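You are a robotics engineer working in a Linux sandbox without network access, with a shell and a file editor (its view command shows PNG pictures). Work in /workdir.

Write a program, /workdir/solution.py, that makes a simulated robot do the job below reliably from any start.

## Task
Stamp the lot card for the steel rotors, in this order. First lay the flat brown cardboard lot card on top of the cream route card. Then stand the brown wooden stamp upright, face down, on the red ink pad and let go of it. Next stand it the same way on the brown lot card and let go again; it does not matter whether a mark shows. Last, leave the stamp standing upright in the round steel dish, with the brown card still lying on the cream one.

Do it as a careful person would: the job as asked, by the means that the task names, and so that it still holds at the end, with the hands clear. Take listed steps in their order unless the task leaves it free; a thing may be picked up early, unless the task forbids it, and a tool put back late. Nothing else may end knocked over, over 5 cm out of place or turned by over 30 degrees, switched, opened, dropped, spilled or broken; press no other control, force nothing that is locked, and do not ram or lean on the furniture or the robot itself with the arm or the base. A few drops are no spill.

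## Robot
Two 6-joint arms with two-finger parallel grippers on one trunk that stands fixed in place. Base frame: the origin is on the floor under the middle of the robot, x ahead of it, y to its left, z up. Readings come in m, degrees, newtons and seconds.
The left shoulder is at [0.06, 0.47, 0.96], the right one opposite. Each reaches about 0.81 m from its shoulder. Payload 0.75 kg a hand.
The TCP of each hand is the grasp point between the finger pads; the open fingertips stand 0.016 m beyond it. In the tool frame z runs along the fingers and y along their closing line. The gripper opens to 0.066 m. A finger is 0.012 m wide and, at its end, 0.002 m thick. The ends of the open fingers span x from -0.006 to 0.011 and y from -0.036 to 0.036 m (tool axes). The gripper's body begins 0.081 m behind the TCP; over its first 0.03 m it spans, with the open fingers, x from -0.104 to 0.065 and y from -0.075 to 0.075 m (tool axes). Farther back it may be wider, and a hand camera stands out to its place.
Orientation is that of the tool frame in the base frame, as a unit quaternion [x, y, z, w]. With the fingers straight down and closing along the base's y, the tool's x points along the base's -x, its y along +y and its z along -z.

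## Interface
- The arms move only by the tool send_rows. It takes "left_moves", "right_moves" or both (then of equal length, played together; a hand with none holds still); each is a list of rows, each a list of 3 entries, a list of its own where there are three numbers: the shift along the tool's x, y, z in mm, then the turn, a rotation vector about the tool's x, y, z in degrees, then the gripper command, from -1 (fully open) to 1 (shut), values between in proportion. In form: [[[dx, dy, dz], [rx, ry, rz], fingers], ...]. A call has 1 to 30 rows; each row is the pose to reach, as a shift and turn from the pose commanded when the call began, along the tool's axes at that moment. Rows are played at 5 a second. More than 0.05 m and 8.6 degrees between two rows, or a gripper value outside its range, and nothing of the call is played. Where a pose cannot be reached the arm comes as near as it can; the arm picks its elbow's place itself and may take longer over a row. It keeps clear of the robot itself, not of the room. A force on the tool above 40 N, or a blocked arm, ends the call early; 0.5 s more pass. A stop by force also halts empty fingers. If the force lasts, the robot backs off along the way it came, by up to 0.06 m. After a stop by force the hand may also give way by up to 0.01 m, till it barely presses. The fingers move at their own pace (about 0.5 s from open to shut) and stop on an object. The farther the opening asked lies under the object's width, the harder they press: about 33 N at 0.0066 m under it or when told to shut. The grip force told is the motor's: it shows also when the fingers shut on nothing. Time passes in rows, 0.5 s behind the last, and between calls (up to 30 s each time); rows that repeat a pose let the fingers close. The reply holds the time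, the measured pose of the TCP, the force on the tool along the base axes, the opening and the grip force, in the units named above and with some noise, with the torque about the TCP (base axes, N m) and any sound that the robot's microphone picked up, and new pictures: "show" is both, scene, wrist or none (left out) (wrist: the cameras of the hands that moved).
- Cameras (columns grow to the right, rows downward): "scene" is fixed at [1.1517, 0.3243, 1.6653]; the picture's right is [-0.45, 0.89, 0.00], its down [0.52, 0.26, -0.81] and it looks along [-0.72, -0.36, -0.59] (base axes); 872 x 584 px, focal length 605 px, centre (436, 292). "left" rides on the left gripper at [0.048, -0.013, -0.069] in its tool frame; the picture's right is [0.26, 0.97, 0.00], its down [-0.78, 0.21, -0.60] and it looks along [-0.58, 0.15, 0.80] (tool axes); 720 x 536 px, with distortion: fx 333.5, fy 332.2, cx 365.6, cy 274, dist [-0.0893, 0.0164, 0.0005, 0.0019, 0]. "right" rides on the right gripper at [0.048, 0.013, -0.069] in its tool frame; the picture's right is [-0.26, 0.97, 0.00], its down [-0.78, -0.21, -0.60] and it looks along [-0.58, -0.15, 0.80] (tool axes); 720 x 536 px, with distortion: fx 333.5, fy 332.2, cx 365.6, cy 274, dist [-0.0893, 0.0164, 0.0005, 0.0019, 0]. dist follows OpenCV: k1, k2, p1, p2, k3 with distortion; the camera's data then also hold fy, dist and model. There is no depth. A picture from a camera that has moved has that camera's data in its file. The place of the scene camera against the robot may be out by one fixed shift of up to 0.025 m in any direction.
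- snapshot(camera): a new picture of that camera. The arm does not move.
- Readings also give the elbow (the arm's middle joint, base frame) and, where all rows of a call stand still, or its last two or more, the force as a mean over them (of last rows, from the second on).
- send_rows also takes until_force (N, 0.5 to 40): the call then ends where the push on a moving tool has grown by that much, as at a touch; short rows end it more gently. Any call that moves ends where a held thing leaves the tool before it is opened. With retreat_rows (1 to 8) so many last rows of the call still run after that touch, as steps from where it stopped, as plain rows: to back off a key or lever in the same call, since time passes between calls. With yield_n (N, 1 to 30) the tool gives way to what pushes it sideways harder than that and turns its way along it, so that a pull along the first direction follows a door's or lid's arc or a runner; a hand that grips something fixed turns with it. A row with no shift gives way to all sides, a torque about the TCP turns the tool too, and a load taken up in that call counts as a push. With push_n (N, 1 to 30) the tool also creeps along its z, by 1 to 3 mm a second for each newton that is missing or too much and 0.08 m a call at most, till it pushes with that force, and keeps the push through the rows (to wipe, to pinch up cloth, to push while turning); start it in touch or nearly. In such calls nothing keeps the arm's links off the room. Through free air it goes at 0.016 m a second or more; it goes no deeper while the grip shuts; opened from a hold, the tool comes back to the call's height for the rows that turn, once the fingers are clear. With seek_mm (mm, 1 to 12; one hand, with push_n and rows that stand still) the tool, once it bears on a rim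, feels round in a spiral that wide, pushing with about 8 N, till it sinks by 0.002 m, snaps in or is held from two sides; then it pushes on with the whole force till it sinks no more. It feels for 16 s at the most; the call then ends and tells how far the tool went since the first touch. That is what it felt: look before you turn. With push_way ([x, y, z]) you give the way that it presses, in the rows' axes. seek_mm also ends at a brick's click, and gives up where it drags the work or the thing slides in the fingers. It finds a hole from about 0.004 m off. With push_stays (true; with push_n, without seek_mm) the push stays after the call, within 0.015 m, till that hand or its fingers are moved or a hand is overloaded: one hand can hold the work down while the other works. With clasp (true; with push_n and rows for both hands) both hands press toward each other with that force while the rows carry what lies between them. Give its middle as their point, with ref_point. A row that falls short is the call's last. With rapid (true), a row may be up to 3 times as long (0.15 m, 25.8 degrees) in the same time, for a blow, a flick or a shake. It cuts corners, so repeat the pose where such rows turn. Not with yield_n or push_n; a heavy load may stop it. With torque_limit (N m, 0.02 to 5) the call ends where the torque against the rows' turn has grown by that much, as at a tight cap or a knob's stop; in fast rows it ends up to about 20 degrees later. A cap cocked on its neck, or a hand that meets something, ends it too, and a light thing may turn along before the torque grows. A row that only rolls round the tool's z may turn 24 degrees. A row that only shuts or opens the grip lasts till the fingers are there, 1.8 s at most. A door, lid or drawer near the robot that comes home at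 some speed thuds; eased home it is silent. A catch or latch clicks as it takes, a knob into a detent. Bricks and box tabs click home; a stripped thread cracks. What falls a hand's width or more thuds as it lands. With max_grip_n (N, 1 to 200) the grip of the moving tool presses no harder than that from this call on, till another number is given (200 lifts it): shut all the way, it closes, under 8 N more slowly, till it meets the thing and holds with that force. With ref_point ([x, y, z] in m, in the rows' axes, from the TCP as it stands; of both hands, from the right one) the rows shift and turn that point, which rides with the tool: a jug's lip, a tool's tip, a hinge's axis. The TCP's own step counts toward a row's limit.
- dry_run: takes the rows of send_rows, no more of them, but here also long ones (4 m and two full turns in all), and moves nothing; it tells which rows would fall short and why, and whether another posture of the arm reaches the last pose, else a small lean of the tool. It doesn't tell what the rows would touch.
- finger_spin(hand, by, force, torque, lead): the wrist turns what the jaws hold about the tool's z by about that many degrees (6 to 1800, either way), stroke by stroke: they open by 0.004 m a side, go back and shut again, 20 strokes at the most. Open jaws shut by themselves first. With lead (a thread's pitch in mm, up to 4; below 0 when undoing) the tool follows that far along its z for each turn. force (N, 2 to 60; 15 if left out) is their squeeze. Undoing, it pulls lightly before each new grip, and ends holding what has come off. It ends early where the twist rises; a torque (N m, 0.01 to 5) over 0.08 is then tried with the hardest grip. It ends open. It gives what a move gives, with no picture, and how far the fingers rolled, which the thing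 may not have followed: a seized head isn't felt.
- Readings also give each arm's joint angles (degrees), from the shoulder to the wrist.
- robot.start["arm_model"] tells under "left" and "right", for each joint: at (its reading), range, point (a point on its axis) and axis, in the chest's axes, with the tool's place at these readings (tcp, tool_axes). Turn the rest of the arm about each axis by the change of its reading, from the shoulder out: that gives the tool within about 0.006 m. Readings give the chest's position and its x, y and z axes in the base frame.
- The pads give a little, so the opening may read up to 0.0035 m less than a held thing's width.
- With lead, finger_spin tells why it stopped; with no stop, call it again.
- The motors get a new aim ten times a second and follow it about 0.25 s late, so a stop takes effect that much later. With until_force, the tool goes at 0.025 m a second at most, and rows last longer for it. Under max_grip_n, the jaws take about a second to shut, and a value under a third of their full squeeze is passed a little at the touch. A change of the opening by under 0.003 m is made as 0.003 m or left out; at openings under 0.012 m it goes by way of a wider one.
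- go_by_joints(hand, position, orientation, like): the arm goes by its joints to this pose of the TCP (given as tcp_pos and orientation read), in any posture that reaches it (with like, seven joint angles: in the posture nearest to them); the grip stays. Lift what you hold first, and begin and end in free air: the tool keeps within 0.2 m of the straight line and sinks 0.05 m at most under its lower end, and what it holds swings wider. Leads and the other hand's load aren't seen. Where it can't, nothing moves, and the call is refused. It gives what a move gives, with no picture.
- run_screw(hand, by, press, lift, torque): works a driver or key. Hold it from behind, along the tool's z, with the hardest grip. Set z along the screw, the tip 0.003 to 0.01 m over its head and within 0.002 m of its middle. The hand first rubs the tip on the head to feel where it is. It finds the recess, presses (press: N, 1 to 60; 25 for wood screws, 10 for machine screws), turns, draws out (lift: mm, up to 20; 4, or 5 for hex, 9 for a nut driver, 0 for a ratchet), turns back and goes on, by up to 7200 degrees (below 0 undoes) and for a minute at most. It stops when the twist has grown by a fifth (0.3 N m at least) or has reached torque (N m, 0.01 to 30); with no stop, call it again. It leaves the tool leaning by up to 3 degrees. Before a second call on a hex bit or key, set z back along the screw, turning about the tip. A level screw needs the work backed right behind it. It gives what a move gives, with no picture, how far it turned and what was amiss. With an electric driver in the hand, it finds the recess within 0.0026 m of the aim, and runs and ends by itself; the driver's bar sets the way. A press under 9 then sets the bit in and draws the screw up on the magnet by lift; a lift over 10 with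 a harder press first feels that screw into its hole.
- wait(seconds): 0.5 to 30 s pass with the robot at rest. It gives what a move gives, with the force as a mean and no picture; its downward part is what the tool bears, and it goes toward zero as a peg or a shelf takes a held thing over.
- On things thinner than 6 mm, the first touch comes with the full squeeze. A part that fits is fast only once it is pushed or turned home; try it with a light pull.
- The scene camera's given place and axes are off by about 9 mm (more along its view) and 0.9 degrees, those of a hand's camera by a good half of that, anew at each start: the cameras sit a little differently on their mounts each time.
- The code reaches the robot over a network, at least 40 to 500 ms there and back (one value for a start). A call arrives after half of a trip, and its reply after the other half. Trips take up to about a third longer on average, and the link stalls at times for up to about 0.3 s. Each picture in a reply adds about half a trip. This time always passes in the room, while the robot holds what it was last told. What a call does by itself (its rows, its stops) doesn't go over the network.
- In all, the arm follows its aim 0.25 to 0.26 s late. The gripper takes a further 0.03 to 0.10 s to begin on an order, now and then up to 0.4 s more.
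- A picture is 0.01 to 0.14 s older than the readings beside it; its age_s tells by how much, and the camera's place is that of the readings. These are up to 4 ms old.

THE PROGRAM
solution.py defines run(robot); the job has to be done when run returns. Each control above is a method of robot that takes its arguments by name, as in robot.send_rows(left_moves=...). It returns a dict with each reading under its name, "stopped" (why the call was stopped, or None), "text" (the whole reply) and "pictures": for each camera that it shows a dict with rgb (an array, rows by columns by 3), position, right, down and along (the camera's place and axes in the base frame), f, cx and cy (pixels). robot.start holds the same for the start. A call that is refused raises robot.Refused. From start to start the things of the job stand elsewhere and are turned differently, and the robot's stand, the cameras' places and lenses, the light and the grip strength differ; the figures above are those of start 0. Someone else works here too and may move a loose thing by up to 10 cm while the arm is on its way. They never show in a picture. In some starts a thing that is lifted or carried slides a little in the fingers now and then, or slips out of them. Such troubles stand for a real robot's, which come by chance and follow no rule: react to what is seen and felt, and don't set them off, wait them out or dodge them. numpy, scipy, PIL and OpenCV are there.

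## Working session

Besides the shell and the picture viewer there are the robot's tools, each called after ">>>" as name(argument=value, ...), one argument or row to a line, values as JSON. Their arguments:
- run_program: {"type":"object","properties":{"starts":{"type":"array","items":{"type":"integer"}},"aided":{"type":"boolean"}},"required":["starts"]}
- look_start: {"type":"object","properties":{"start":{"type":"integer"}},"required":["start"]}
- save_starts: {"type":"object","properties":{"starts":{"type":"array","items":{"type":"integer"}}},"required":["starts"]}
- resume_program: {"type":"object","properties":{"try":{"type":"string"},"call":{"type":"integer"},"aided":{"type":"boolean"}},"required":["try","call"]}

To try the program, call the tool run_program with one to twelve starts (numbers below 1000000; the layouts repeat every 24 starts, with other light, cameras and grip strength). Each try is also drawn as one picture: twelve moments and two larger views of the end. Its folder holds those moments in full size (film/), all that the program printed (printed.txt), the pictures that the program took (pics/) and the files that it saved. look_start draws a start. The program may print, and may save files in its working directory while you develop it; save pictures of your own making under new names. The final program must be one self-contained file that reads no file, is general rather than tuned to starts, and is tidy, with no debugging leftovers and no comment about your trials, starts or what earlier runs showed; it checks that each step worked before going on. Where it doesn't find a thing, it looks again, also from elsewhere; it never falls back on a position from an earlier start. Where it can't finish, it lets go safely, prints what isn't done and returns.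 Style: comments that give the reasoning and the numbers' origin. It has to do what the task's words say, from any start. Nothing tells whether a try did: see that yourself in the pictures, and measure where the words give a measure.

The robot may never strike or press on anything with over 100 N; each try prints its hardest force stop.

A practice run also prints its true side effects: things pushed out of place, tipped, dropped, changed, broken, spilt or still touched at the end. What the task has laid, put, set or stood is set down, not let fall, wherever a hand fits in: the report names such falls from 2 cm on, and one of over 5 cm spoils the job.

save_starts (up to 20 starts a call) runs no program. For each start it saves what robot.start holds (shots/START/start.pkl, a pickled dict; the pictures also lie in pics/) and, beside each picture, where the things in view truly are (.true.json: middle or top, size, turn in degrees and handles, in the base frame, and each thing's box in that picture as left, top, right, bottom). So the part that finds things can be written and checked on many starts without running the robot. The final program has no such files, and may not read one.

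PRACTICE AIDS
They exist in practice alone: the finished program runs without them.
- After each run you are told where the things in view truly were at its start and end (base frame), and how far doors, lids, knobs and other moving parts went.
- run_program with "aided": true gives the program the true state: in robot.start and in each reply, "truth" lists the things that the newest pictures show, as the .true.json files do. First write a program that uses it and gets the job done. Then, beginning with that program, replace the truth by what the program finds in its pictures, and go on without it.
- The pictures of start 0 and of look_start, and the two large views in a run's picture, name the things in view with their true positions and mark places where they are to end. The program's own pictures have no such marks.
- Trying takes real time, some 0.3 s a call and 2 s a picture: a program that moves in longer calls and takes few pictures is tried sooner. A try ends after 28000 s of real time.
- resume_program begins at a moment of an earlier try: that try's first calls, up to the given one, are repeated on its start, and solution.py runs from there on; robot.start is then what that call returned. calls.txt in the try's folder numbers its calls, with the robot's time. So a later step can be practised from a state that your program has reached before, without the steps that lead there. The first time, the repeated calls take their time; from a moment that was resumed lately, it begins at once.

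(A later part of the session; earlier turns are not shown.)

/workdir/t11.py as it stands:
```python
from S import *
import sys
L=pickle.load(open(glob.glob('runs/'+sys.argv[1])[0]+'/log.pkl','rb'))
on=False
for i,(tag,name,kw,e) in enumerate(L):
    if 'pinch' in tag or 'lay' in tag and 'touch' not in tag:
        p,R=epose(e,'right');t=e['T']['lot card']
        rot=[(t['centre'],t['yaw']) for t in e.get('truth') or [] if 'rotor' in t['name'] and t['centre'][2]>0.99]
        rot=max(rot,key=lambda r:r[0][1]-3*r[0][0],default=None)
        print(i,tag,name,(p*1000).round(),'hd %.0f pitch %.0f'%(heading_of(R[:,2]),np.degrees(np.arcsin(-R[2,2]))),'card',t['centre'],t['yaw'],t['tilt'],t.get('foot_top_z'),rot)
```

>>> run_program(
  starts=[24000,24025,24050,24075,24100,24125,24150,24175,24200,24225,24250,24275],
  aided=true,
)

```text
start 24000: the program ran to its end; ended at 284 s after 160 calls; force stops 0; side effects: none; picture: runs/033_start24000/film.png
truly, at the start (base frame, m): lot card middle [0.709, -0.404, 1.02], turned -90.0 degrees; route card middle [0.4, -0.135, 0.8], turned -84.0 degrees; inspection stamp middle [0.324, 0.05, 0.835], turned -155.0 degrees; ink pad middle [0.489, 0.005, 0.807], turned -115.0 degrees; dish top [0.42, 0.2, 0.814], turned -1.0 degrees; shipping box middle [0.4, 0.38, 0.855], turned -90.0 degrees; scored bush middle [0.326, -0.532, 0.814], turned -90.0 degrees; bronze bush middle [0.353, -0.552, 0.814], turned -90.0 degrees; large rotor middle [0.582, -0.672, 0.997], turned -85.0 degrees; bronze bush middle [0.42, -0.602, 0.814], turned -90.0 degrees; right parts cupboard door middle [0.329, 0.818, 0.92], turned to 0.0 degrees (shut 0.0, open 105.0); large rotor middle [0.587, -0.589, 0.997], turned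 -72.0 degrees; large rotor middle [0.582, -0.672, 0.953], turned -81.0 degrees; open carton middle [0.411, -0.472, 0.861], turned -90.0 degrees
truly, at the end (base frame, m): lot card middle [0.399, -0.143, 0.802], turned -50.0 degrees; route card middle [0.415, -0.129, 0.8], turned -83.0 degrees; inspection stamp middle [0.428, 0.212, 0.849], turned -86.0 degrees; ink pad middle [0.489, 0.005, 0.807], turned -115.0 degrees; dish top [0.42, 0.2, 0.814], turned -1.0 degrees; large rotor middle [0.579, -0.506, 0.997], turned -82.0 degrees; large rotor middle [0.587, -0.424, 0.997], turned -60.0 degrees; large rotor middle [0.572, -0.341, 0.997], turned -57.0 degrees; open carton middle [0.411, -0.472, 0.861], turned -90.0 degrees; shipping box middle [0.4, 0.38, 0.855], turned -90.0 degrees; large rotor middle [0.58, -0.506, 0.953], turned -72.0 degrees; large rotor middle [0.587, -0.589, 0.997], turned -72.0 degrees; large rotor middle [0.587, -0.423, 0.953], turned -88.0 degrees; bronze bush middle [0.359, -0.452, 0.814], turned -90.0 degrees; scored bush middle [0.326, -0.532, 0.814], turned -90.0 degrees; large rotor middle [0.572, -0.341, 0.953], turned -86.0 degrees
truly, parts that move: right parts cupboard door turns from 0 (shut) to 105 (open) degrees: 0 at the start, 0 to 0 on the way, 0 at the end
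margin 22
margin 40
margin 48
The job is done.

start 24025: the program ran to its end; ended at 267 s after 166 calls; force stops 0; side effects: none; picture: runs/033_start24025/film.png
truly, at the start (base frame, m): lot card middle [0.659, -0.254, 1.02], turned -90.0 degrees; route card middle [0.35, 0.015, 0.8], turned -84.0 degrees; inspection stamp middle [0.336, 0.171, 0.835], turned -35.0 degrees; ink pad middle [0.481, 0.051, 0.807], turned -55.0 degrees; dish top [0.446, 0.312, 0.814], turned -15.0 degrees; large rotor middle [0.532, -0.522, 0.997], turned -85.0 degrees; large rotor middle [0.532, -0.522, 0.953], turned -81.0 degrees; large rotor middle [0.536, -0.439, 0.997], turned -72.0 degrees; large rotor middle [0.532, -0.522, 0.909], turned -70.0 degrees; large rotor middle [0.537, -0.439, 0.953], turned -56.0 degrees; large rotor middle [0.617, -0.526, 0.997], turned -78.0 degrees; bronze bush middle [0.37, -0.452, 0.814], turned -90.0 degrees; large rotor middle [0.532, -0.522, 0.866], turned -88.0 degrees; large rotor middle [0.522, -0.192, 0.997], turned -57.0 degrees; bronze bush middle [0.303, -0.402, 0.814], turned -90.0 degrees; large rotor middle [0.529, -0.356, 0.997], turned -82.0 degrees
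truly, at the end (base frame, m): lot card middle [0.358, 0.003, 0.802], turned -53.0 degrees; route card middle [0.354, 0.017, 0.8], turned -84.0 degrees; inspection stamp middle [0.437, 0.316, 0.849], turned -11.0 degrees; ink pad middle [0.482, 0.05, 0.807], turned -55.0 degrees; dish top [0.446, 0.312, 0.814], turned -15.0 degrees; large rotor middle [0.536, -0.439, 0.997], turned -72.0 degrees; large rotor middle [0.532, -0.522, 0.997], turned -85.0 degrees; large rotor middle [0.529, -0.356, 0.997], turned -82.0 degrees; large rotor middle [0.537, -0.439, 0.953], turned -56.0 degrees; large rotor middle [0.532, -0.522, 0.953], turned -81.0 degrees; large rotor middle [0.53, -0.356, 0.953], turned -72.0 degrees; shipping box middle [0.35, 0.53, 0.855], turned -90.0 degrees; large rotor middle [0.537, -0.274, 0.997], turned -60.0 degrees; large rotor middle [0.537, -0.439, 0.909], turned -84.0 degrees; large rotor middle [0.532, -0.522, 0.909], turned -70.0 degrees; bronze bush middle [0.303, -0.402, 0.814], turned -90.0 degrees
margin 31
margin 37
margin 54
The job is done.

start 24050: the program ran to its end; ended at 307 s after 179 calls; force stops 0; side effects: none; picture: runs/033_start24050/film.png
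truly, at the start (base frame, m): lot card middle [0.659, -0.254, 1.02], turned -90.0 degrees; route card middle [0.35, 0.015, 0.8], turned -84.0 degrees; inspection stamp middle [0.349, 0.129, 0.835], turned -98.0 degrees; ink pad middle [0.462, 0.069, 0.807], turned 102.0 degrees; dish top [0.352, 0.325, 0.814], turned -22.0 degrees; large rotor middle [0.532, -0.522, 0.997], turned -85.0 degrees; large rotor middle [0.532, -0.522, 0.953], turned -81.0 degrees; large rotor middle [0.536, -0.439, 0.997], turned -72.0 degrees; large rotor middle [0.532, -0.522, 0.909], turned -70.0 degrees; large rotor middle [0.537, -0.439, 0.953], turned -56.0 degrees; large rotor middle [0.617, -0.526, 0.997], turned -78.0 degrees; bronze bush middle [0.37, -0.452, 0.814], turned -90.0 degrees; large rotor middle [0.522, -0.192, 0.997], turned -57.0 degrees; steel parts dish middle [0.352, 0.325, 0.821], turned -22.0 degrees; large rotor middle [0.532, -0.522, 0.866], turned -88.0 degrees; bronze bush middle [0.303, -0.402, 0.814], turned -90.0 degrees
truly, at the end (base frame, m): lot card middle [0.349, 0.013, 0.802], turned -52.0 degrees; route card middle [0.353, 0.014, 0.8], turned -84.0 degrees; inspection stamp middle [0.339, 0.33, 0.849], turned -77.0 degrees; ink pad middle [0.462, 0.067, 0.807], turned 102.0 degrees; dish top [0.352, 0.325, 0.814], turned -22.0 degrees; large rotor middle [0.536, -0.439, 0.997], turned -72.0 degrees; large rotor middle [0.532, -0.522, 0.997], turned -85.0 degrees; large rotor middle [0.529, -0.356, 0.997], turned -82.0 degrees; large rotor middle [0.537, -0.439, 0.953], turned -56.0 degrees; large rotor middle [0.532, -0.522, 0.953], turned -81.0 degrees; large rotor middle [0.53, -0.356, 0.953], turned -72.0 degrees; large rotor middle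 [0.537, -0.274, 0.997], turned -60.0 degrees; shipping box middle [0.35, 0.53, 0.855], turned -90.0 degrees; large rotor middle [0.537, -0.439, 0.909], turned -84.0 degrees; large rotor middle [0.532, -0.522, 0.909], turned -70.0 degrees; large rotor middle [0.53, -0.356, 0.909], turned -69.0 degrees
margin 26
margin 44
margin 53
The job is done.

start 24075: the program ran to its end; ended at 276 s after 161 calls; force stops 0; side effects: none; picture: runs/033_start24075/film.png
truly, at the start (base frame, m): lot card middle [0.659, -0.354, 1.02], turned -90.0 degrees; route card middle [0.35, -0.085, 0.8], turned -84.0 degrees; inspection stamp middle [0.31, 0.075, 0.835], turned -64.0 degrees; ink pad middle [0.483, 0.027, 0.807], turned 133.0 degrees; dish top [0.41, 0.259, 0.814], turned -4.0 degrees; shipping box middle [0.35, 0.43, 0.855], turned -90.0 degrees; large rotor middle [0.532, -0.622, 0.997], turned -85.0 degrees; large rotor middle [0.532, -0.622, 0.953], turned -81.0 degrees; large rotor middle [0.537, -0.539, 0.997], turned -72.0 degrees; large rotor middle [0.537, -0.539, 0.953], turned -56.0 degrees; bronze bush middle [0.37, -0.552, 0.814], turned -90.0 degrees; bronze bush middle [0.303, -0.502, 0.814], turned -90.0 degrees; large rotor middle [0.532, -0.621, 0.909], turned -70.0 degrees; scored bush middle [0.276, -0.482, 0.814], turned -90.0 degrees; large rotor middle [0.529, -0.456, 0.997], turned -82.0 degrees; large rotor middle [0.537, -0.539, 0.909], turned -84.0 degrees
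truly, at the end (base frame, m): lot card middle [0.358, -0.089, 0.802], turned -50.0 degrees; route card middle [0.353, -0.082, 0.8], turned -84.0 degrees; inspection stamp middle [0.407, 0.276, 0.849], turned 19.0 degrees; ink pad middle [0.484, 0.026, 0.807], turned 133.0 degrees; dish top [0.41, 0.259, 0.814], turned -4.0 degrees; large rotor middle [0.529, -0.456, 0.997], turned -82.0 degrees; large rotor middle [0.537, -0.374, 0.997], turned -60.0 degrees; large rotor middle [0.537, -0.539, 0.997], turned -72.0 degrees; large rotor middle [0.53, -0.456, 0.953], turned -72.0 degrees; large rotor middle [0.522, -0.291, 0.997], turned -57.0 degrees; large rotor middle [0.537, -0.373, 0.953], turned -88.0 degrees; large rotor middle [0.537, -0.539, 0.953], turned -56.0 degrees; large rotor middle [0.532, -0.622, 0.997], turned -85.0 degrees; shipping box middle [0.35, 0.43, 0.855], turned -90.0 degrees; open carton middle [0.361, -0.422, 0.861], turned -90.0 degrees; large rotor middle [0.53, -0.456, 0.909], turned -69.0 degrees
margin 32
margin 39
margin 52
The job is done.

start 24100: the program ran to its end; ended at 336 s after 165 calls; force stops 0; side effects: none; picture: runs/033_start24100/film.png
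truly, at the start (base frame, m): lot card middle [0.709, -0.404, 1.02], turned -90.0 degrees; route card middle [0.4, -0.135, 0.8], turned -84.0 degrees; inspection stamp middle [0.34, 0.07, 0.835], turned 130.0 degrees; ink pad middle [0.498, -0.02, 0.807], turned -95.0 degrees; dish top [0.444, 0.201, 0.814], turned 10.0 degrees; shipping box middle [0.4, 0.38, 0.855], turned -90.0 degrees; scored bush middle [0.326, -0.532, 0.814], turned -90.0 degrees; bronze bush middle [0.353, -0.552, 0.814], turned -90.0 degrees; large rotor middle [0.582, -0.672, 0.997], turned -85.0 degrees; bronze bush middle [0.42, -0.602, 0.814], turned -90.0 degrees; large rotor middle [0.587, -0.589, 0.997], turned -72.0 degrees; large rotor middle [0.582, -0.672, 0.953], turned -81.0 degrees; right parts cupboard door middle [0.329, 0.818, 0.92], turned to 0.0 degrees (shut 0.0, open 105.0); open carton middle [0.411, -0.472, 0.861], turned -90.0 degrees; large rotor middle [0.587, -0.589, 0.953], turned -56.0 degrees; large rotor middle [0.579, -0.506, 0.997], turned -82.0 degrees
truly, at the end (base frame, m): lot card middle [0.403, -0.132, 0.802], turned -48.0 degrees; route card middle [0.402, -0.134, 0.8], turned -84.0 degrees; inspection stamp middle [0.435, 0.195, 0.849], turned -167.0 degrees; ink pad middle [0.498, -0.02, 0.807], turned -95.0 degrees; dish top [0.444, 0.201, 0.814], turned 10.0 degrees; large rotor middle [0.579, -0.506, 0.997], turned -82.0 degrees; large rotor middle [0.587, -0.424, 0.997], turned -60.0 degrees; large rotor middle [0.572, -0.341, 0.997], turned -57.0 degrees; open carton middle [0.411, -0.472, 0.861], turned -90.0 degrees; shipping box middle [0.4, 0.38, 0.855], turned -90.0 degrees; large rotor middle [0.58, -0.506, 0.953], turned -72.0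 degrees; bronze bush middle [0.359, -0.452, 0.814], turned -90.0 degrees; large rotor middle [0.587, -0.423, 0.953], turned -88.0 degrees; large rotor middle [0.587, -0.589, 0.997], turned -72.0 degrees; scored bush middle [0.326, -0.532, 0.814], turned -90.0 degrees; large rotor middle [0.572, -0.341, 0.953], turned -86.0 degrees
truly, parts that move: right parts cupboard door turns from 0 (shut) to 105 (open) degrees: 0 at the start, 0 to 0 on the way, 0 at the end
margin 24
margin 31
margin 56
The job is done.

start 24125: the program ran to its end; ended at 297 s after 170 calls; force stops 0; side effects: none; picture: runs/033_start24125/film.png
truly, at the start (base frame, m): lot card middle [0.709, -0.404, 1.02], turned -90.0 degrees; route card middle [0.4, -0.135, 0.8], turned -84.0 degrees; inspection stamp middle [0.309, 0.02, 0.835], turned 89.0 degrees; ink pad middle [0.427, 0.021, 0.807], turned -158.0 degrees; dish top [0.501, 0.16, 0.814], turned -90.0 degrees; shipping box middle [0.4, 0.38, 0.855], turned -90.0 degrees; scored bush middle [0.325, -0.532, 0.814], turned -90.0 degrees; bronze bush middle [0.353, -0.552, 0.814], turned -90.0 degrees; large rotor middle [0.582, -0.672, 0.997], turned -85.0 degrees; bronze bush middle [0.42, -0.602, 0.814], turned -90.0 degrees; large rotor middle [0.586, -0.589, 0.997], turned -72.0 degrees; large rotor middle [0.582, -0.672, 0.953], turned -81.0 degrees; right parts cupboard door middle [0.329, 0.818, 0.92], turned to 0.0 degrees (shut 0.0, open 105.0); open carton middle [0.41, -0.472, 0.861], turned -90.0 degrees; large rotor middle [0.587, -0.589, 0.953], turned -56.0 degrees; large rotor middle [0.579, -0.506, 0.997], turned -82.0 degrees
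truly, at the end (base frame, m): lot card middle [0.412, -0.142, 0.802], turned -45.0 degrees; route card middle [0.402, -0.134, 0.8], turned -84.0 degrees; inspection stamp middle [0.505, 0.172, 0.849], turned 165.0 degrees; ink pad middle [0.427, 0.02, 0.807], turned -158.0 degrees; dish top [0.501, 0.16, 0.814], turned -90.0 degrees; large rotor middle [0.579, -0.506, 0.997], turned -82.0 degrees; large rotor middle [0.587, -0.424, 0.997], turned -60.0 degrees; large rotor middle [0.572, -0.342, 0.997], turned -57.0 degrees; open carton middle [0.41, -0.472, 0.861], turned -90.0 degrees; shipping box middle [0.4, 0.38, 0.855], turned -90.0 degrees; large rotor middle [0.58, -0.506, 0.953], turned -72.0 degrees; bronze bush middle [0.359, -0.452, 0.814], turned -90.0 degrees; large rotor middle [0.587, -0.423, 0.953], turned -88.0 degrees; large rotor middle [0.586, -0.589, 0.997], turned -72.0 degrees; large rotor middle [0.572, -0.341, 0.953], turned -86.0 degrees; scored bush middle [0.325, -0.532, 0.814], turned -90.0 degrees
truly, parts that move: right parts cupboard door turns from 0 (shut) to 105 (open) degrees: 0 at the start, 0 to 0 on the way, 0 at the end
margin 25
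margin 43
margin 49
The job is done.

start 24150: the program ran to its end; ended at 337 s after 165 calls; force stops 0; side effects: none; picture: runs/033_start24150/film.png
truly, at the start (base frame, m): lot card middle [0.659, -0.354, 1.02], turned -90.0 degrees; route card middle [0.35, -0.085, 0.8], turned -84.0 degrees; inspection stamp middle [0.3, 0.021, 0.835], turned -64.0 degrees; ink pad middle [0.492, 0.014, 0.807], turned 120.0 degrees; dish top [0.411, 0.226, 0.814], turned -106.0 degrees; shipping box middle [0.35, 0.43, 0.855], turned -90.0 degrees; large rotor middle [0.532, -0.622, 0.997], turned -85.0 degrees; large rotor middle [0.532, -0.622, 0.953], turned -81.0 degrees; large rotor middle [0.536, -0.539, 0.997], turned -72.0 degrees; bronze bush middle [0.37, -0.552, 0.814], turned -90.0 degrees; bronze bush middle [0.303, -0.502, 0.814], turned -90.0 degrees; large rotor middle [0.537, -0.539, 0.953], turned -56.0 degrees; large rotor middle [0.532, -0.622, 0.909], turned -70.0 degrees; scored bush middle [0.275, -0.482, 0.814], turned -90.0 degrees; large rotor middle [0.529, -0.456, 0.997], turned -82.0 degrees; large rotor middle [0.537, -0.539, 0.909], turned -84.0 degrees
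truly, at the end (base frame, m): lot card middle [0.357, -0.093, 0.802], turned -50.0 degrees; route card middle [0.354, -0.083, 0.8], turned -84.0 degrees; inspection stamp middle [0.395, 0.234, 0.849], turned 27.0 degrees; ink pad middle [0.493, 0.013, 0.807], turned 120.0 degrees; dish top [0.411, 0.226, 0.814], turned -106.0 degrees; large rotor middle [0.529, -0.456, 0.997], turned -82.0 degrees; large rotor middle [0.537, -0.374, 0.997], turned -60.0 degrees; large rotor middle [0.536, -0.539, 0.997], turned -72.0 degrees; large rotor middle [0.53, -0.456, 0.953], turned -72.0 degrees; large rotor middle [0.522, -0.292, 0.997], turned -57.0 degrees; large rotor middle [0.537, -0.373, 0.953], turned -89.0 degrees; large rotor middle [0.537, -0.539, 0.953], turned -56.0 degrees; shipping box middle [0.35, 0.43, 0.855], turned -90.0 degrees; open carton middle [0.36, -0.422, 0.861], turned -90.0 degrees; large rotor middle [0.532, -0.622, 0.997], turned -85.0 degrees; large rotor middle [0.53, -0.456, 0.909], turned -69.0 degrees
margin 31
margin 40
margin 47
The job is done.

start 24175: the program ran to its end; ended at 282 s after 168 calls; force stops 0; side effects: none; picture: runs/033_start24175/film.png
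truly, at the start (base frame, m): lot card middle [0.659, -0.354, 1.02], turned -90.0 degrees; route card middle [0.35, -0.085, 0.8], turned -84.0 degrees; inspection stamp middle [0.339, 0.074, 0.835], turned 31.0 degrees; ink pad middle [0.497, 0.065, 0.807], turned -167.0 degrees; dish top [0.386, 0.234, 0.814], turned 62.0 degrees; shipping box middle [0.35, 0.43, 0.855], turned -90.0 degrees; large rotor middle [0.532, -0.622, 0.997], turned -85.0 degrees; large rotor middle [0.532, -0.622, 0.953], turned -81.0 degrees; large rotor middle [0.537, -0.539, 0.997], turned -72.0 degrees; large rotor middle [0.537, -0.539, 0.953], turned -56.0 degrees; bronze bush middle [0.37, -0.552, 0.814], turned -90.0 degrees; large rotor middle [0.532, -0.621, 0.909], turned -70.0 degrees; bronze bush middle [0.303, -0.502, 0.814], turned -90.0 degrees; scored bush middle [0.276, -0.482, 0.814], turned -90.0 degrees; large rotor middle [0.529, -0.456, 0.997], turned -82.0 degrees; large rotor middle [0.537, -0.539, 0.909], turned -84.0 degrees
truly, at the end (base frame, m): lot card middle [0.356, -0.071, 0.802], turned -46.0 degrees; route card middle [0.352, -0.085, 0.8], turned -84.0 degrees; inspection stamp middle [0.377, 0.233, 0.849], turned 93.0 degrees; ink pad middle [0.497, 0.064, 0.807], turned -167.0 degrees; dish top [0.386, 0.234, 0.814], turned 62.0 degrees; large rotor middle [0.529, -0.456, 0.997], turned -82.0 degrees; large rotor middle [0.537, -0.374, 0.997], turned -60.0 degrees; large rotor middle [0.537, -0.539, 0.997], turned -72.0 degrees; large rotor middle [0.53, -0.456, 0.953], turned -72.0 degrees; large rotor middle [0.522, -0.291, 0.997], turned -57.0 degrees; large rotor middle [0.537, -0.373, 0.953], turned -88.0 degrees; large rotor middle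 [0.537, -0.539, 0.953], turned -56.0 degrees; large rotor middle [0.532, -0.622, 0.997], turned -85.0 degrees; shipping box middle [0.35, 0.43, 0.855], turned -90.0 degrees; open carton middle [0.361, -0.422, 0.861], turned -90.0 degrees; large rotor middle [0.53, -0.456, 0.909], turned -69.0 degrees
margin 32
margin 42
margin 55
The job is done.

start 24200: the program ran to its end; ended at 311 s after 193 calls; force stops 0; side effects: none; picture: runs/033_start24200/film.png
truly, at the start (base frame, m): lot card middle [0.659, -0.254, 1.02], turned -90.0 degrees; route card middle [0.35, 0.015, 0.8], turned -84.0 degrees; inspection stamp middle [0.41, 0.132, 0.835], turned -173.0 degrees; ink pad middle [0.492, 0.106, 0.807], turned -82.0 degrees; dish top [0.397, 0.3, 0.814], turned -126.0 degrees; large rotor middle [0.532, -0.522, 0.997], turned -85.0 degrees; large rotor middle [0.532, -0.522, 0.953], turned -81.0 degrees; large rotor middle [0.537, -0.439, 0.997], turned -72.0 degrees; large rotor middle [0.532, -0.521, 0.909], turned -70.0 degrees; large rotor middle [0.537, -0.439, 0.953], turned -56.0 degrees; large rotor middle [0.617, -0.526, 0.997], turned -78.0 degrees; bronze bush middle [0.37, -0.452, 0.814], turned -90.0 degrees; steel parts dish middle [0.397, 0.3, 0.821], turned -126.0 degrees; large rotor middle [0.532, -0.522, 0.866], turned -88.0 degrees; bronze bush middle [0.303, -0.402, 0.814], turned -90.0 degrees; large rotor middle [0.537, -0.439, 0.909], turned -84.0 degrees
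truly, at the end (base frame, m): lot card middle [0.359, 0.032, 0.802], turned -47.0 degrees; route card middle [0.356, 0.017, 0.8], turned -84.0 degrees; inspection stamp middle [0.379, 0.31, 0.849], turned -155.0 degrees; ink pad middle [0.492, 0.106, 0.807], turned -82.0 degrees; dish top [0.397, 0.3, 0.814], turned -126.0 degrees; large rotor middle [0.537, -0.439, 0.997], turned -72.0 degrees; large rotor middle [0.532, -0.522, 0.997], turned -85.0 degrees; large rotor middle [0.529, -0.356, 0.997], turned -82.0 degrees; large rotor middle [0.537, -0.439, 0.953], turned -56.0 degrees; large rotor middle [0.532, -0.522, 0.953], turned -81.0 degrees; large rotor middle [0.53, -0.356, 0.953], turned -72.0 degrees; large rotor middle [0.537, -0.274, 0.997], turned -60.0 degrees; shipping box middle [0.35, 0.53, 0.855], turned -90.0 degrees; large rotor middle [0.537, -0.439, 0.909], turned -84.0 degrees; large rotor middle [0.532, -0.521, 0.909], turned -70.0 degrees; bronze bush middle [0.303, -0.402, 0.814], turned -90.0 degrees
margin 32
margin 44
margin 54
The job is done.

start 24225: the program ran to its end; ended at 275 s after 169 calls; force stops 0; side effects: none; picture: runs/033_start24225/film.png
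truly, at the start (base frame, m): lot card middle [0.659, -0.254, 1.02], turned -90.0 degrees; route card middle [0.35, 0.015, 0.8], turned -84.0 degrees; inspection stamp middle [0.299, 0.136, 0.835], turned 105.0 degrees; ink pad middle [0.396, 0.14, 0.807], turned -11.0 degrees; dish top [0.431, 0.309, 0.814], turned 46.0 degrees; large rotor middle [0.532, -0.522, 0.997], turned -85.0 degrees; large rotor middle [0.532, -0.522, 0.953], turned -81.0 degrees; large rotor middle [0.537, -0.439, 0.997], turned -72.0 degrees; large rotor middle [0.532, -0.521, 0.909], turned -70.0 degrees; large rotor middle [0.617, -0.526, 0.997], turned -78.0 degrees; bronze bush middle [0.37, -0.452, 0.814], turned -90.0 degrees; large rotor middle [0.532, -0.522, 0.866], turned -88.0 degrees; large rotor middle [0.529, -0.356, 0.997], turned -82.0 degrees; large rotor middle [0.617, -0.526, 0.953], turned -67.0 degrees; bronze bush middle [0.303, -0.402, 0.814], turned -90.0 degrees; scored bush middle [0.276, -0.382, 0.814], turned -90.0 degrees
truly, at the end (base frame, m): lot card middle [0.352, 0.015, 0.802], turned -47.0 degrees; route card middle [0.352, 0.014, 0.8], turned -84.0 degrees; inspection stamp middle [0.417, 0.325, 0.849], turned 133.0 degrees; ink pad middle [0.396, 0.14, 0.807], turned -11.0 degrees; dish top [0.431, 0.309, 0.814], turned 46.0 degrees; large rotor middle [0.537, -0.439, 0.997], turned -72.0 degrees; large rotor middle [0.532, -0.522, 0.997], turned -85.0 degrees; large rotor middle [0.529, -0.356, 0.997], turned -82.0 degrees; large rotor middle [0.537, -0.439, 0.953], turned -56.0 degrees; large rotor middle [0.532, -0.522, 0.953], turned -81.0 degrees; large rotor middle [0.53, -0.356, 0.953], turned -72.0 degrees; large rotor middle [0.537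, -0.274, 0.997], turned -60.0 degrees; shipping box middle [0.35, 0.53, 0.855], turned -90.0 degrees; large rotor middle [0.537, -0.439, 0.909], turned -84.0 degrees; large rotor middle [0.532, -0.521, 0.909], turned -70.0 degrees; open carton middle [0.361, -0.322, 0.861], turned -90.0 degrees
margin 34
margin 42
margin 40
The job is done.

start 24250: the program ran to its end; ended at 272 s after 158 calls; force stops 0; side effects: none; picture: runs/033_start24250/film.png
truly, at the start (base frame, m): lot card middle [0.659, -0.354, 1.02], turned -90.0 degrees; route card middle [0.35, -0.085, 0.8], turned -84.0 degrees; inspection stamp middle [0.352, 0.063, 0.835], turned 135.0 degrees; ink pad middle [0.495, 0.023, 0.807], turned -170.0 degrees; dish top [0.415, 0.241, 0.814], turned -83.0 degrees; shipping box middle [0.35, 0.43, 0.855], turned -90.0 degrees; large rotor middle [0.532, -0.622, 0.997], turned -85.0 degrees; large rotor middle [0.532, -0.622, 0.953], turned -81.0 degrees; large rotor middle [0.536, -0.539, 0.997], turned -72.0 degrees; large rotor middle [0.537, -0.539, 0.953], turned -56.0 degrees; bronze bush middle [0.37, -0.552, 0.814], turned -90.0 degrees; large rotor middle [0.532, -0.622, 0.909], turned -70.0 degrees; bronze bush middle [0.303, -0.502, 0.814], turned -90.0 degrees; scored bush middle [0.275, -0.482, 0.814], turned -90.0 degrees; large rotor middle [0.529, -0.456, 0.997], turned -82.0 degrees; large rotor middle [0.537, -0.539, 0.909], turned -84.0 degrees
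truly, at the end (base frame, m): lot card middle [0.35, -0.073, 0.802], turned -48.0 degrees; route card middle [0.351, -0.086, 0.8], turned -84.0 degrees; inspection stamp middle [0.404, 0.248, 0.849], turned -152.0 degrees; ink pad middle [0.496, 0.021, 0.807], turned -170.0 degrees; dish top [0.415, 0.241, 0.814], turned -83.0 degrees; large rotor middle [0.529, -0.456, 0.997], turned -82.0 degrees; large rotor middle [0.537, -0.374, 0.997], turned -60.0 degrees; large rotor middle [0.536, -0.539, 0.997], turned -72.0 degrees; large rotor middle [0.53, -0.456, 0.953], turned -72.0 degrees; large rotor middle [0.522, -0.292, 0.997], turned -57.0 degrees; large rotor middle [0.537, -0.373, 0.953], turned -88.0 degrees; large rotor middle [0.537, -0.539, 0.953], turned -56.0 degrees; open carton middle [0.36, -0.422, 0.861], turned -90.0 degrees; shipping box middle [0.35, 0.43, 0.855], turned -90.0 degrees; large rotor middle [0.532, -0.622, 0.997], turned -85.0 degrees; large rotor middle [0.53, -0.456, 0.909], turned -69.0 degrees
margin 34
margin 43
margin 52
The job is done.

start 24275: the program ran to its end; ended at 277 s after 165 calls; force stops 0; side effects: none; picture: runs/033_start24275/film.png
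truly, at the start (base frame, m): lot card middle [0.659, -0.304, 1.02], turned -90.0 degrees; route card middle [0.35, -0.035, 0.8], turned -84.0 degrees; inspection stamp middle [0.3, 0.122, 0.835], turned -113.0 degrees; ink pad middle [0.417, 0.1, 0.807], turned -87.0 degrees; dish top [0.391, 0.259, 0.814], turned -81.0 degrees; large rotor middle [0.532, -0.572, 0.997], turned -85.0 degrees; large rotor middle [0.532, -0.572, 0.953], turned -81.0 degrees; large rotor middle [0.536, -0.489, 0.997], turned -72.0 degrees; large rotor middle [0.532, -0.572, 0.909], turned -70.0 degrees; large rotor middle [0.537, -0.489, 0.953], turned -56.0 degrees; bronze bush middle [0.37, -0.502, 0.814], turned -90.0 degrees; steel parts dish middle [0.391, 0.259, 0.821], turned -81.0 degrees; bronze bush middle [0.303, -0.452, 0.814], turned -90.0 degrees; large rotor middle [0.617, -0.576, 0.997], turned -78.0 degrees; large rotor middle [0.529, -0.406, 0.997], turned -82.0 degrees; scored bush middle [0.275, -0.432, 0.814], turned -90.0 degrees
truly, at the end (base frame, m): lot card middle [0.342, -0.03, 0.802], turned -52.0 degrees; route card middle [0.352, -0.031, 0.8], turned -84.0 degrees; inspection stamp middle [0.382, 0.27, 0.849], turned -93.0 degrees; ink pad middle [0.417, 0.099, 0.807], turned -87.0 degrees; dish top [0.391, 0.259, 0.814], turned -81.0 degrees; large rotor middle [0.529, -0.406, 0.997], turned -82.0 degrees; large rotor middle [0.536, -0.489, 0.997], turned -72.0 degrees; large rotor middle [0.532, -0.572, 0.997], turned -85.0 degrees; large rotor middle [0.53, -0.406, 0.953], turned -72.0 degrees; large rotor middle [0.537, -0.324, 0.997], turned -60.0 degrees; large rotor middle [0.537, -0.489, 0.953], turned -56.0 degrees; shipping box middle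 [0.35, 0.48, 0.855], turned -90.0 degrees; large rotor middle [0.532, -0.572, 0.953], turned -81.0 degrees; open carton middle [0.36, -0.372, 0.861], turned -90.0 degrees; large rotor middle [0.537, -0.323, 0.953], turned -88.0 degrees; large rotor middle [0.53, -0.406, 0.909], turned -69.0 degrees
margin 26
margin 36
margin 50
The job is done.
```

```bash
cd /workdir; python chk.py 033 | cut -c1-150; grep -n "route" runs/033_start24000/notes.txt | cut -c1-140; python t11.py 033_start24000 | sed -n '/lay/p' | cut -c1-110;  grep " touch" runs/033_start24000/notes.txt
```

```text
033_start24000 [-16. -14.] drags 2 pinches 1 drift [29, 2, 4, 21] fall [0, 1, 0] rotor 0  
    SHIFT 54 route card [ 0.403 -0.131  0.8  ] [ 0.415 -0.128  0.8  ] -83.0 0
033_start24025 [  4. -14.] drags 2 pinches 1 drift [22, 1, 3, 5] fall [0, 1, 0] rotor 1 
033_start24050 [-4. -1.] drags 3 pinches 1 drift [9, 2, 2, 4] fall [0, 0, 1] rotor 0 
033_start24075 [ 5. -7.] drags 2 pinches 1 drift [9, 2, 5, 11] fall [0, 0, 0] rotor 0 
033_start24100 [1. 2.] drags 2 pinches 1 drift [3, 4, 4, 4] fall [0, 1, 0] rotor 0 
033_start24125 [10. -8.] drags 2 pinches 1 drift [31, 2, 5, 17] fall [0, 3, 0] rotor 0 
033_start24150 [  3. -10.] drags 2 pinches 1 drift [8, 2, 1, 2] fall [0, 1, 0] rotor 0 
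033_start24175 [ 4. 14.] drags 2 pinches 1 drift [7, 2, 2, 6] fall [0, 1, 0] rotor 0 
033_start24200 [ 3. 15.] drags 2 pinches 1 drift [4, 1, 2, 1, 3] fall [0, 1, 0, 0] rotor 0  
    #159 stands_on/locate dish none true [0.
033_start24225 [0. 1.] drags 2 pinches 1 drift [7, 3, 3, 5] fall [1, 1, 0] rotor 0 
033_start24250 [-1. 13.] drags 2 pinches 1 drift [10, 4, 5, 10] fall [1, 2, 0] rotor 1 
033_start24275 [-10.   1.] drags 2 pinches 1 drift [17, 2, 2, 3] fall [0, 2, 0] rotor 1 
1: #4 seek_route_card/survey route 0.66 err(-30 7) dyaw 0 lean(0.0 0.0) rise 0 true [ 0.4   -0.135  0.8  ] -84.0 0
26: #48 lay route 0.70 err(-21 -5) dyaw -4 lean(0.0 0.0) rise 0 true [ 0.4   -0.135  0.8  ] -84.0 0
33:  SHIFT 54 route card [ 0.403 -0.131  0.8  ] [ 0.415 -0.128  0.8  ] -83.0 0
35: #58 check/seek_on_table route none true [ 0.415 -0.128  0.8  ] -83.0 0
108: #159 check/seek_on_table route none true [ 0.415 -0.129  0.8  ] -83.0 0
44 lay/move send_rows [ 510. -469. 1053.] hd -28 pitch 4 card [0.555, -0.461, 1.056] -81.0 3 [1.05, 1.061] ([0
45 lay/move send_rows [ 521. -472. 1051.] hd -28 pitch 4 card [0.566, -0.465, 1.053] -81.0 3 [1.048, 1.059] ([
46 lay/move send_rows [ 521. -228. 1053.] hd -28 pitch 4 card [0.559, -0.223, 1.065] -82.0 1 [1.063, 1.068] ([
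47 lay/travel send_rows [ 379. -136.  972.] hd 6 pitch 70 card [0.402, -0.132, 0.931] -67.0 65 [0.834, 1.029] 
48 lay snapshot [ 379. -136.  972.] hd 6 pitch 70 card [0.402, -0.132, 0.931] -67.0 65 [0.833, 1.028] ([0.572,
49 lay/move send_rows [ 387. -151.  914.] hd 2 pitch 70 card [0.409, -0.146, 0.872] -70.0 65 [0.774, 0.971] ([
53 lay/set_fingers send_rows [ 390. -146.  888.] hd 2 pitch 69 card [0.4, -0.144, 0.833] -61.0 46 [0.751, 0.91
54 lay/move send_rows [ 366. -148.  843.] hd 1 pitch 70 card [0.398, -0.142, 0.802] -50.0 0 [0.8, 0.803] ([0.5
55 lay/move send_rows [ 344. -150.  846.] hd 3 pitch 70 card [0.398, -0.142, 0.802] -50.0 0 [0.8, 0.803] ([0.5
56 lay/move send_rows [ 340. -149.  964.] hd 3 pitch 70 card [0.398, -0.142, 0.802] -50.0 0 [0.8, 0.803] ([0.5
 #15 touch 1.0375 off [ 0. -1.  5.] z 1.0374
 #29 touch 1.0402 off [-0. -1.  6.] z 1.0383
 #52 touch 0.8889 off [ 2.  1. 13.] z 0.8867
 #88 touch 0.8726 off [ 1. -0.  3.] z 0.8726
 #118 touch 0.8623 off [-0. -2.  3.] z 0.8623
 #151 touch 0.8727 off [ 4.  1. -5.] z 0.8647
```

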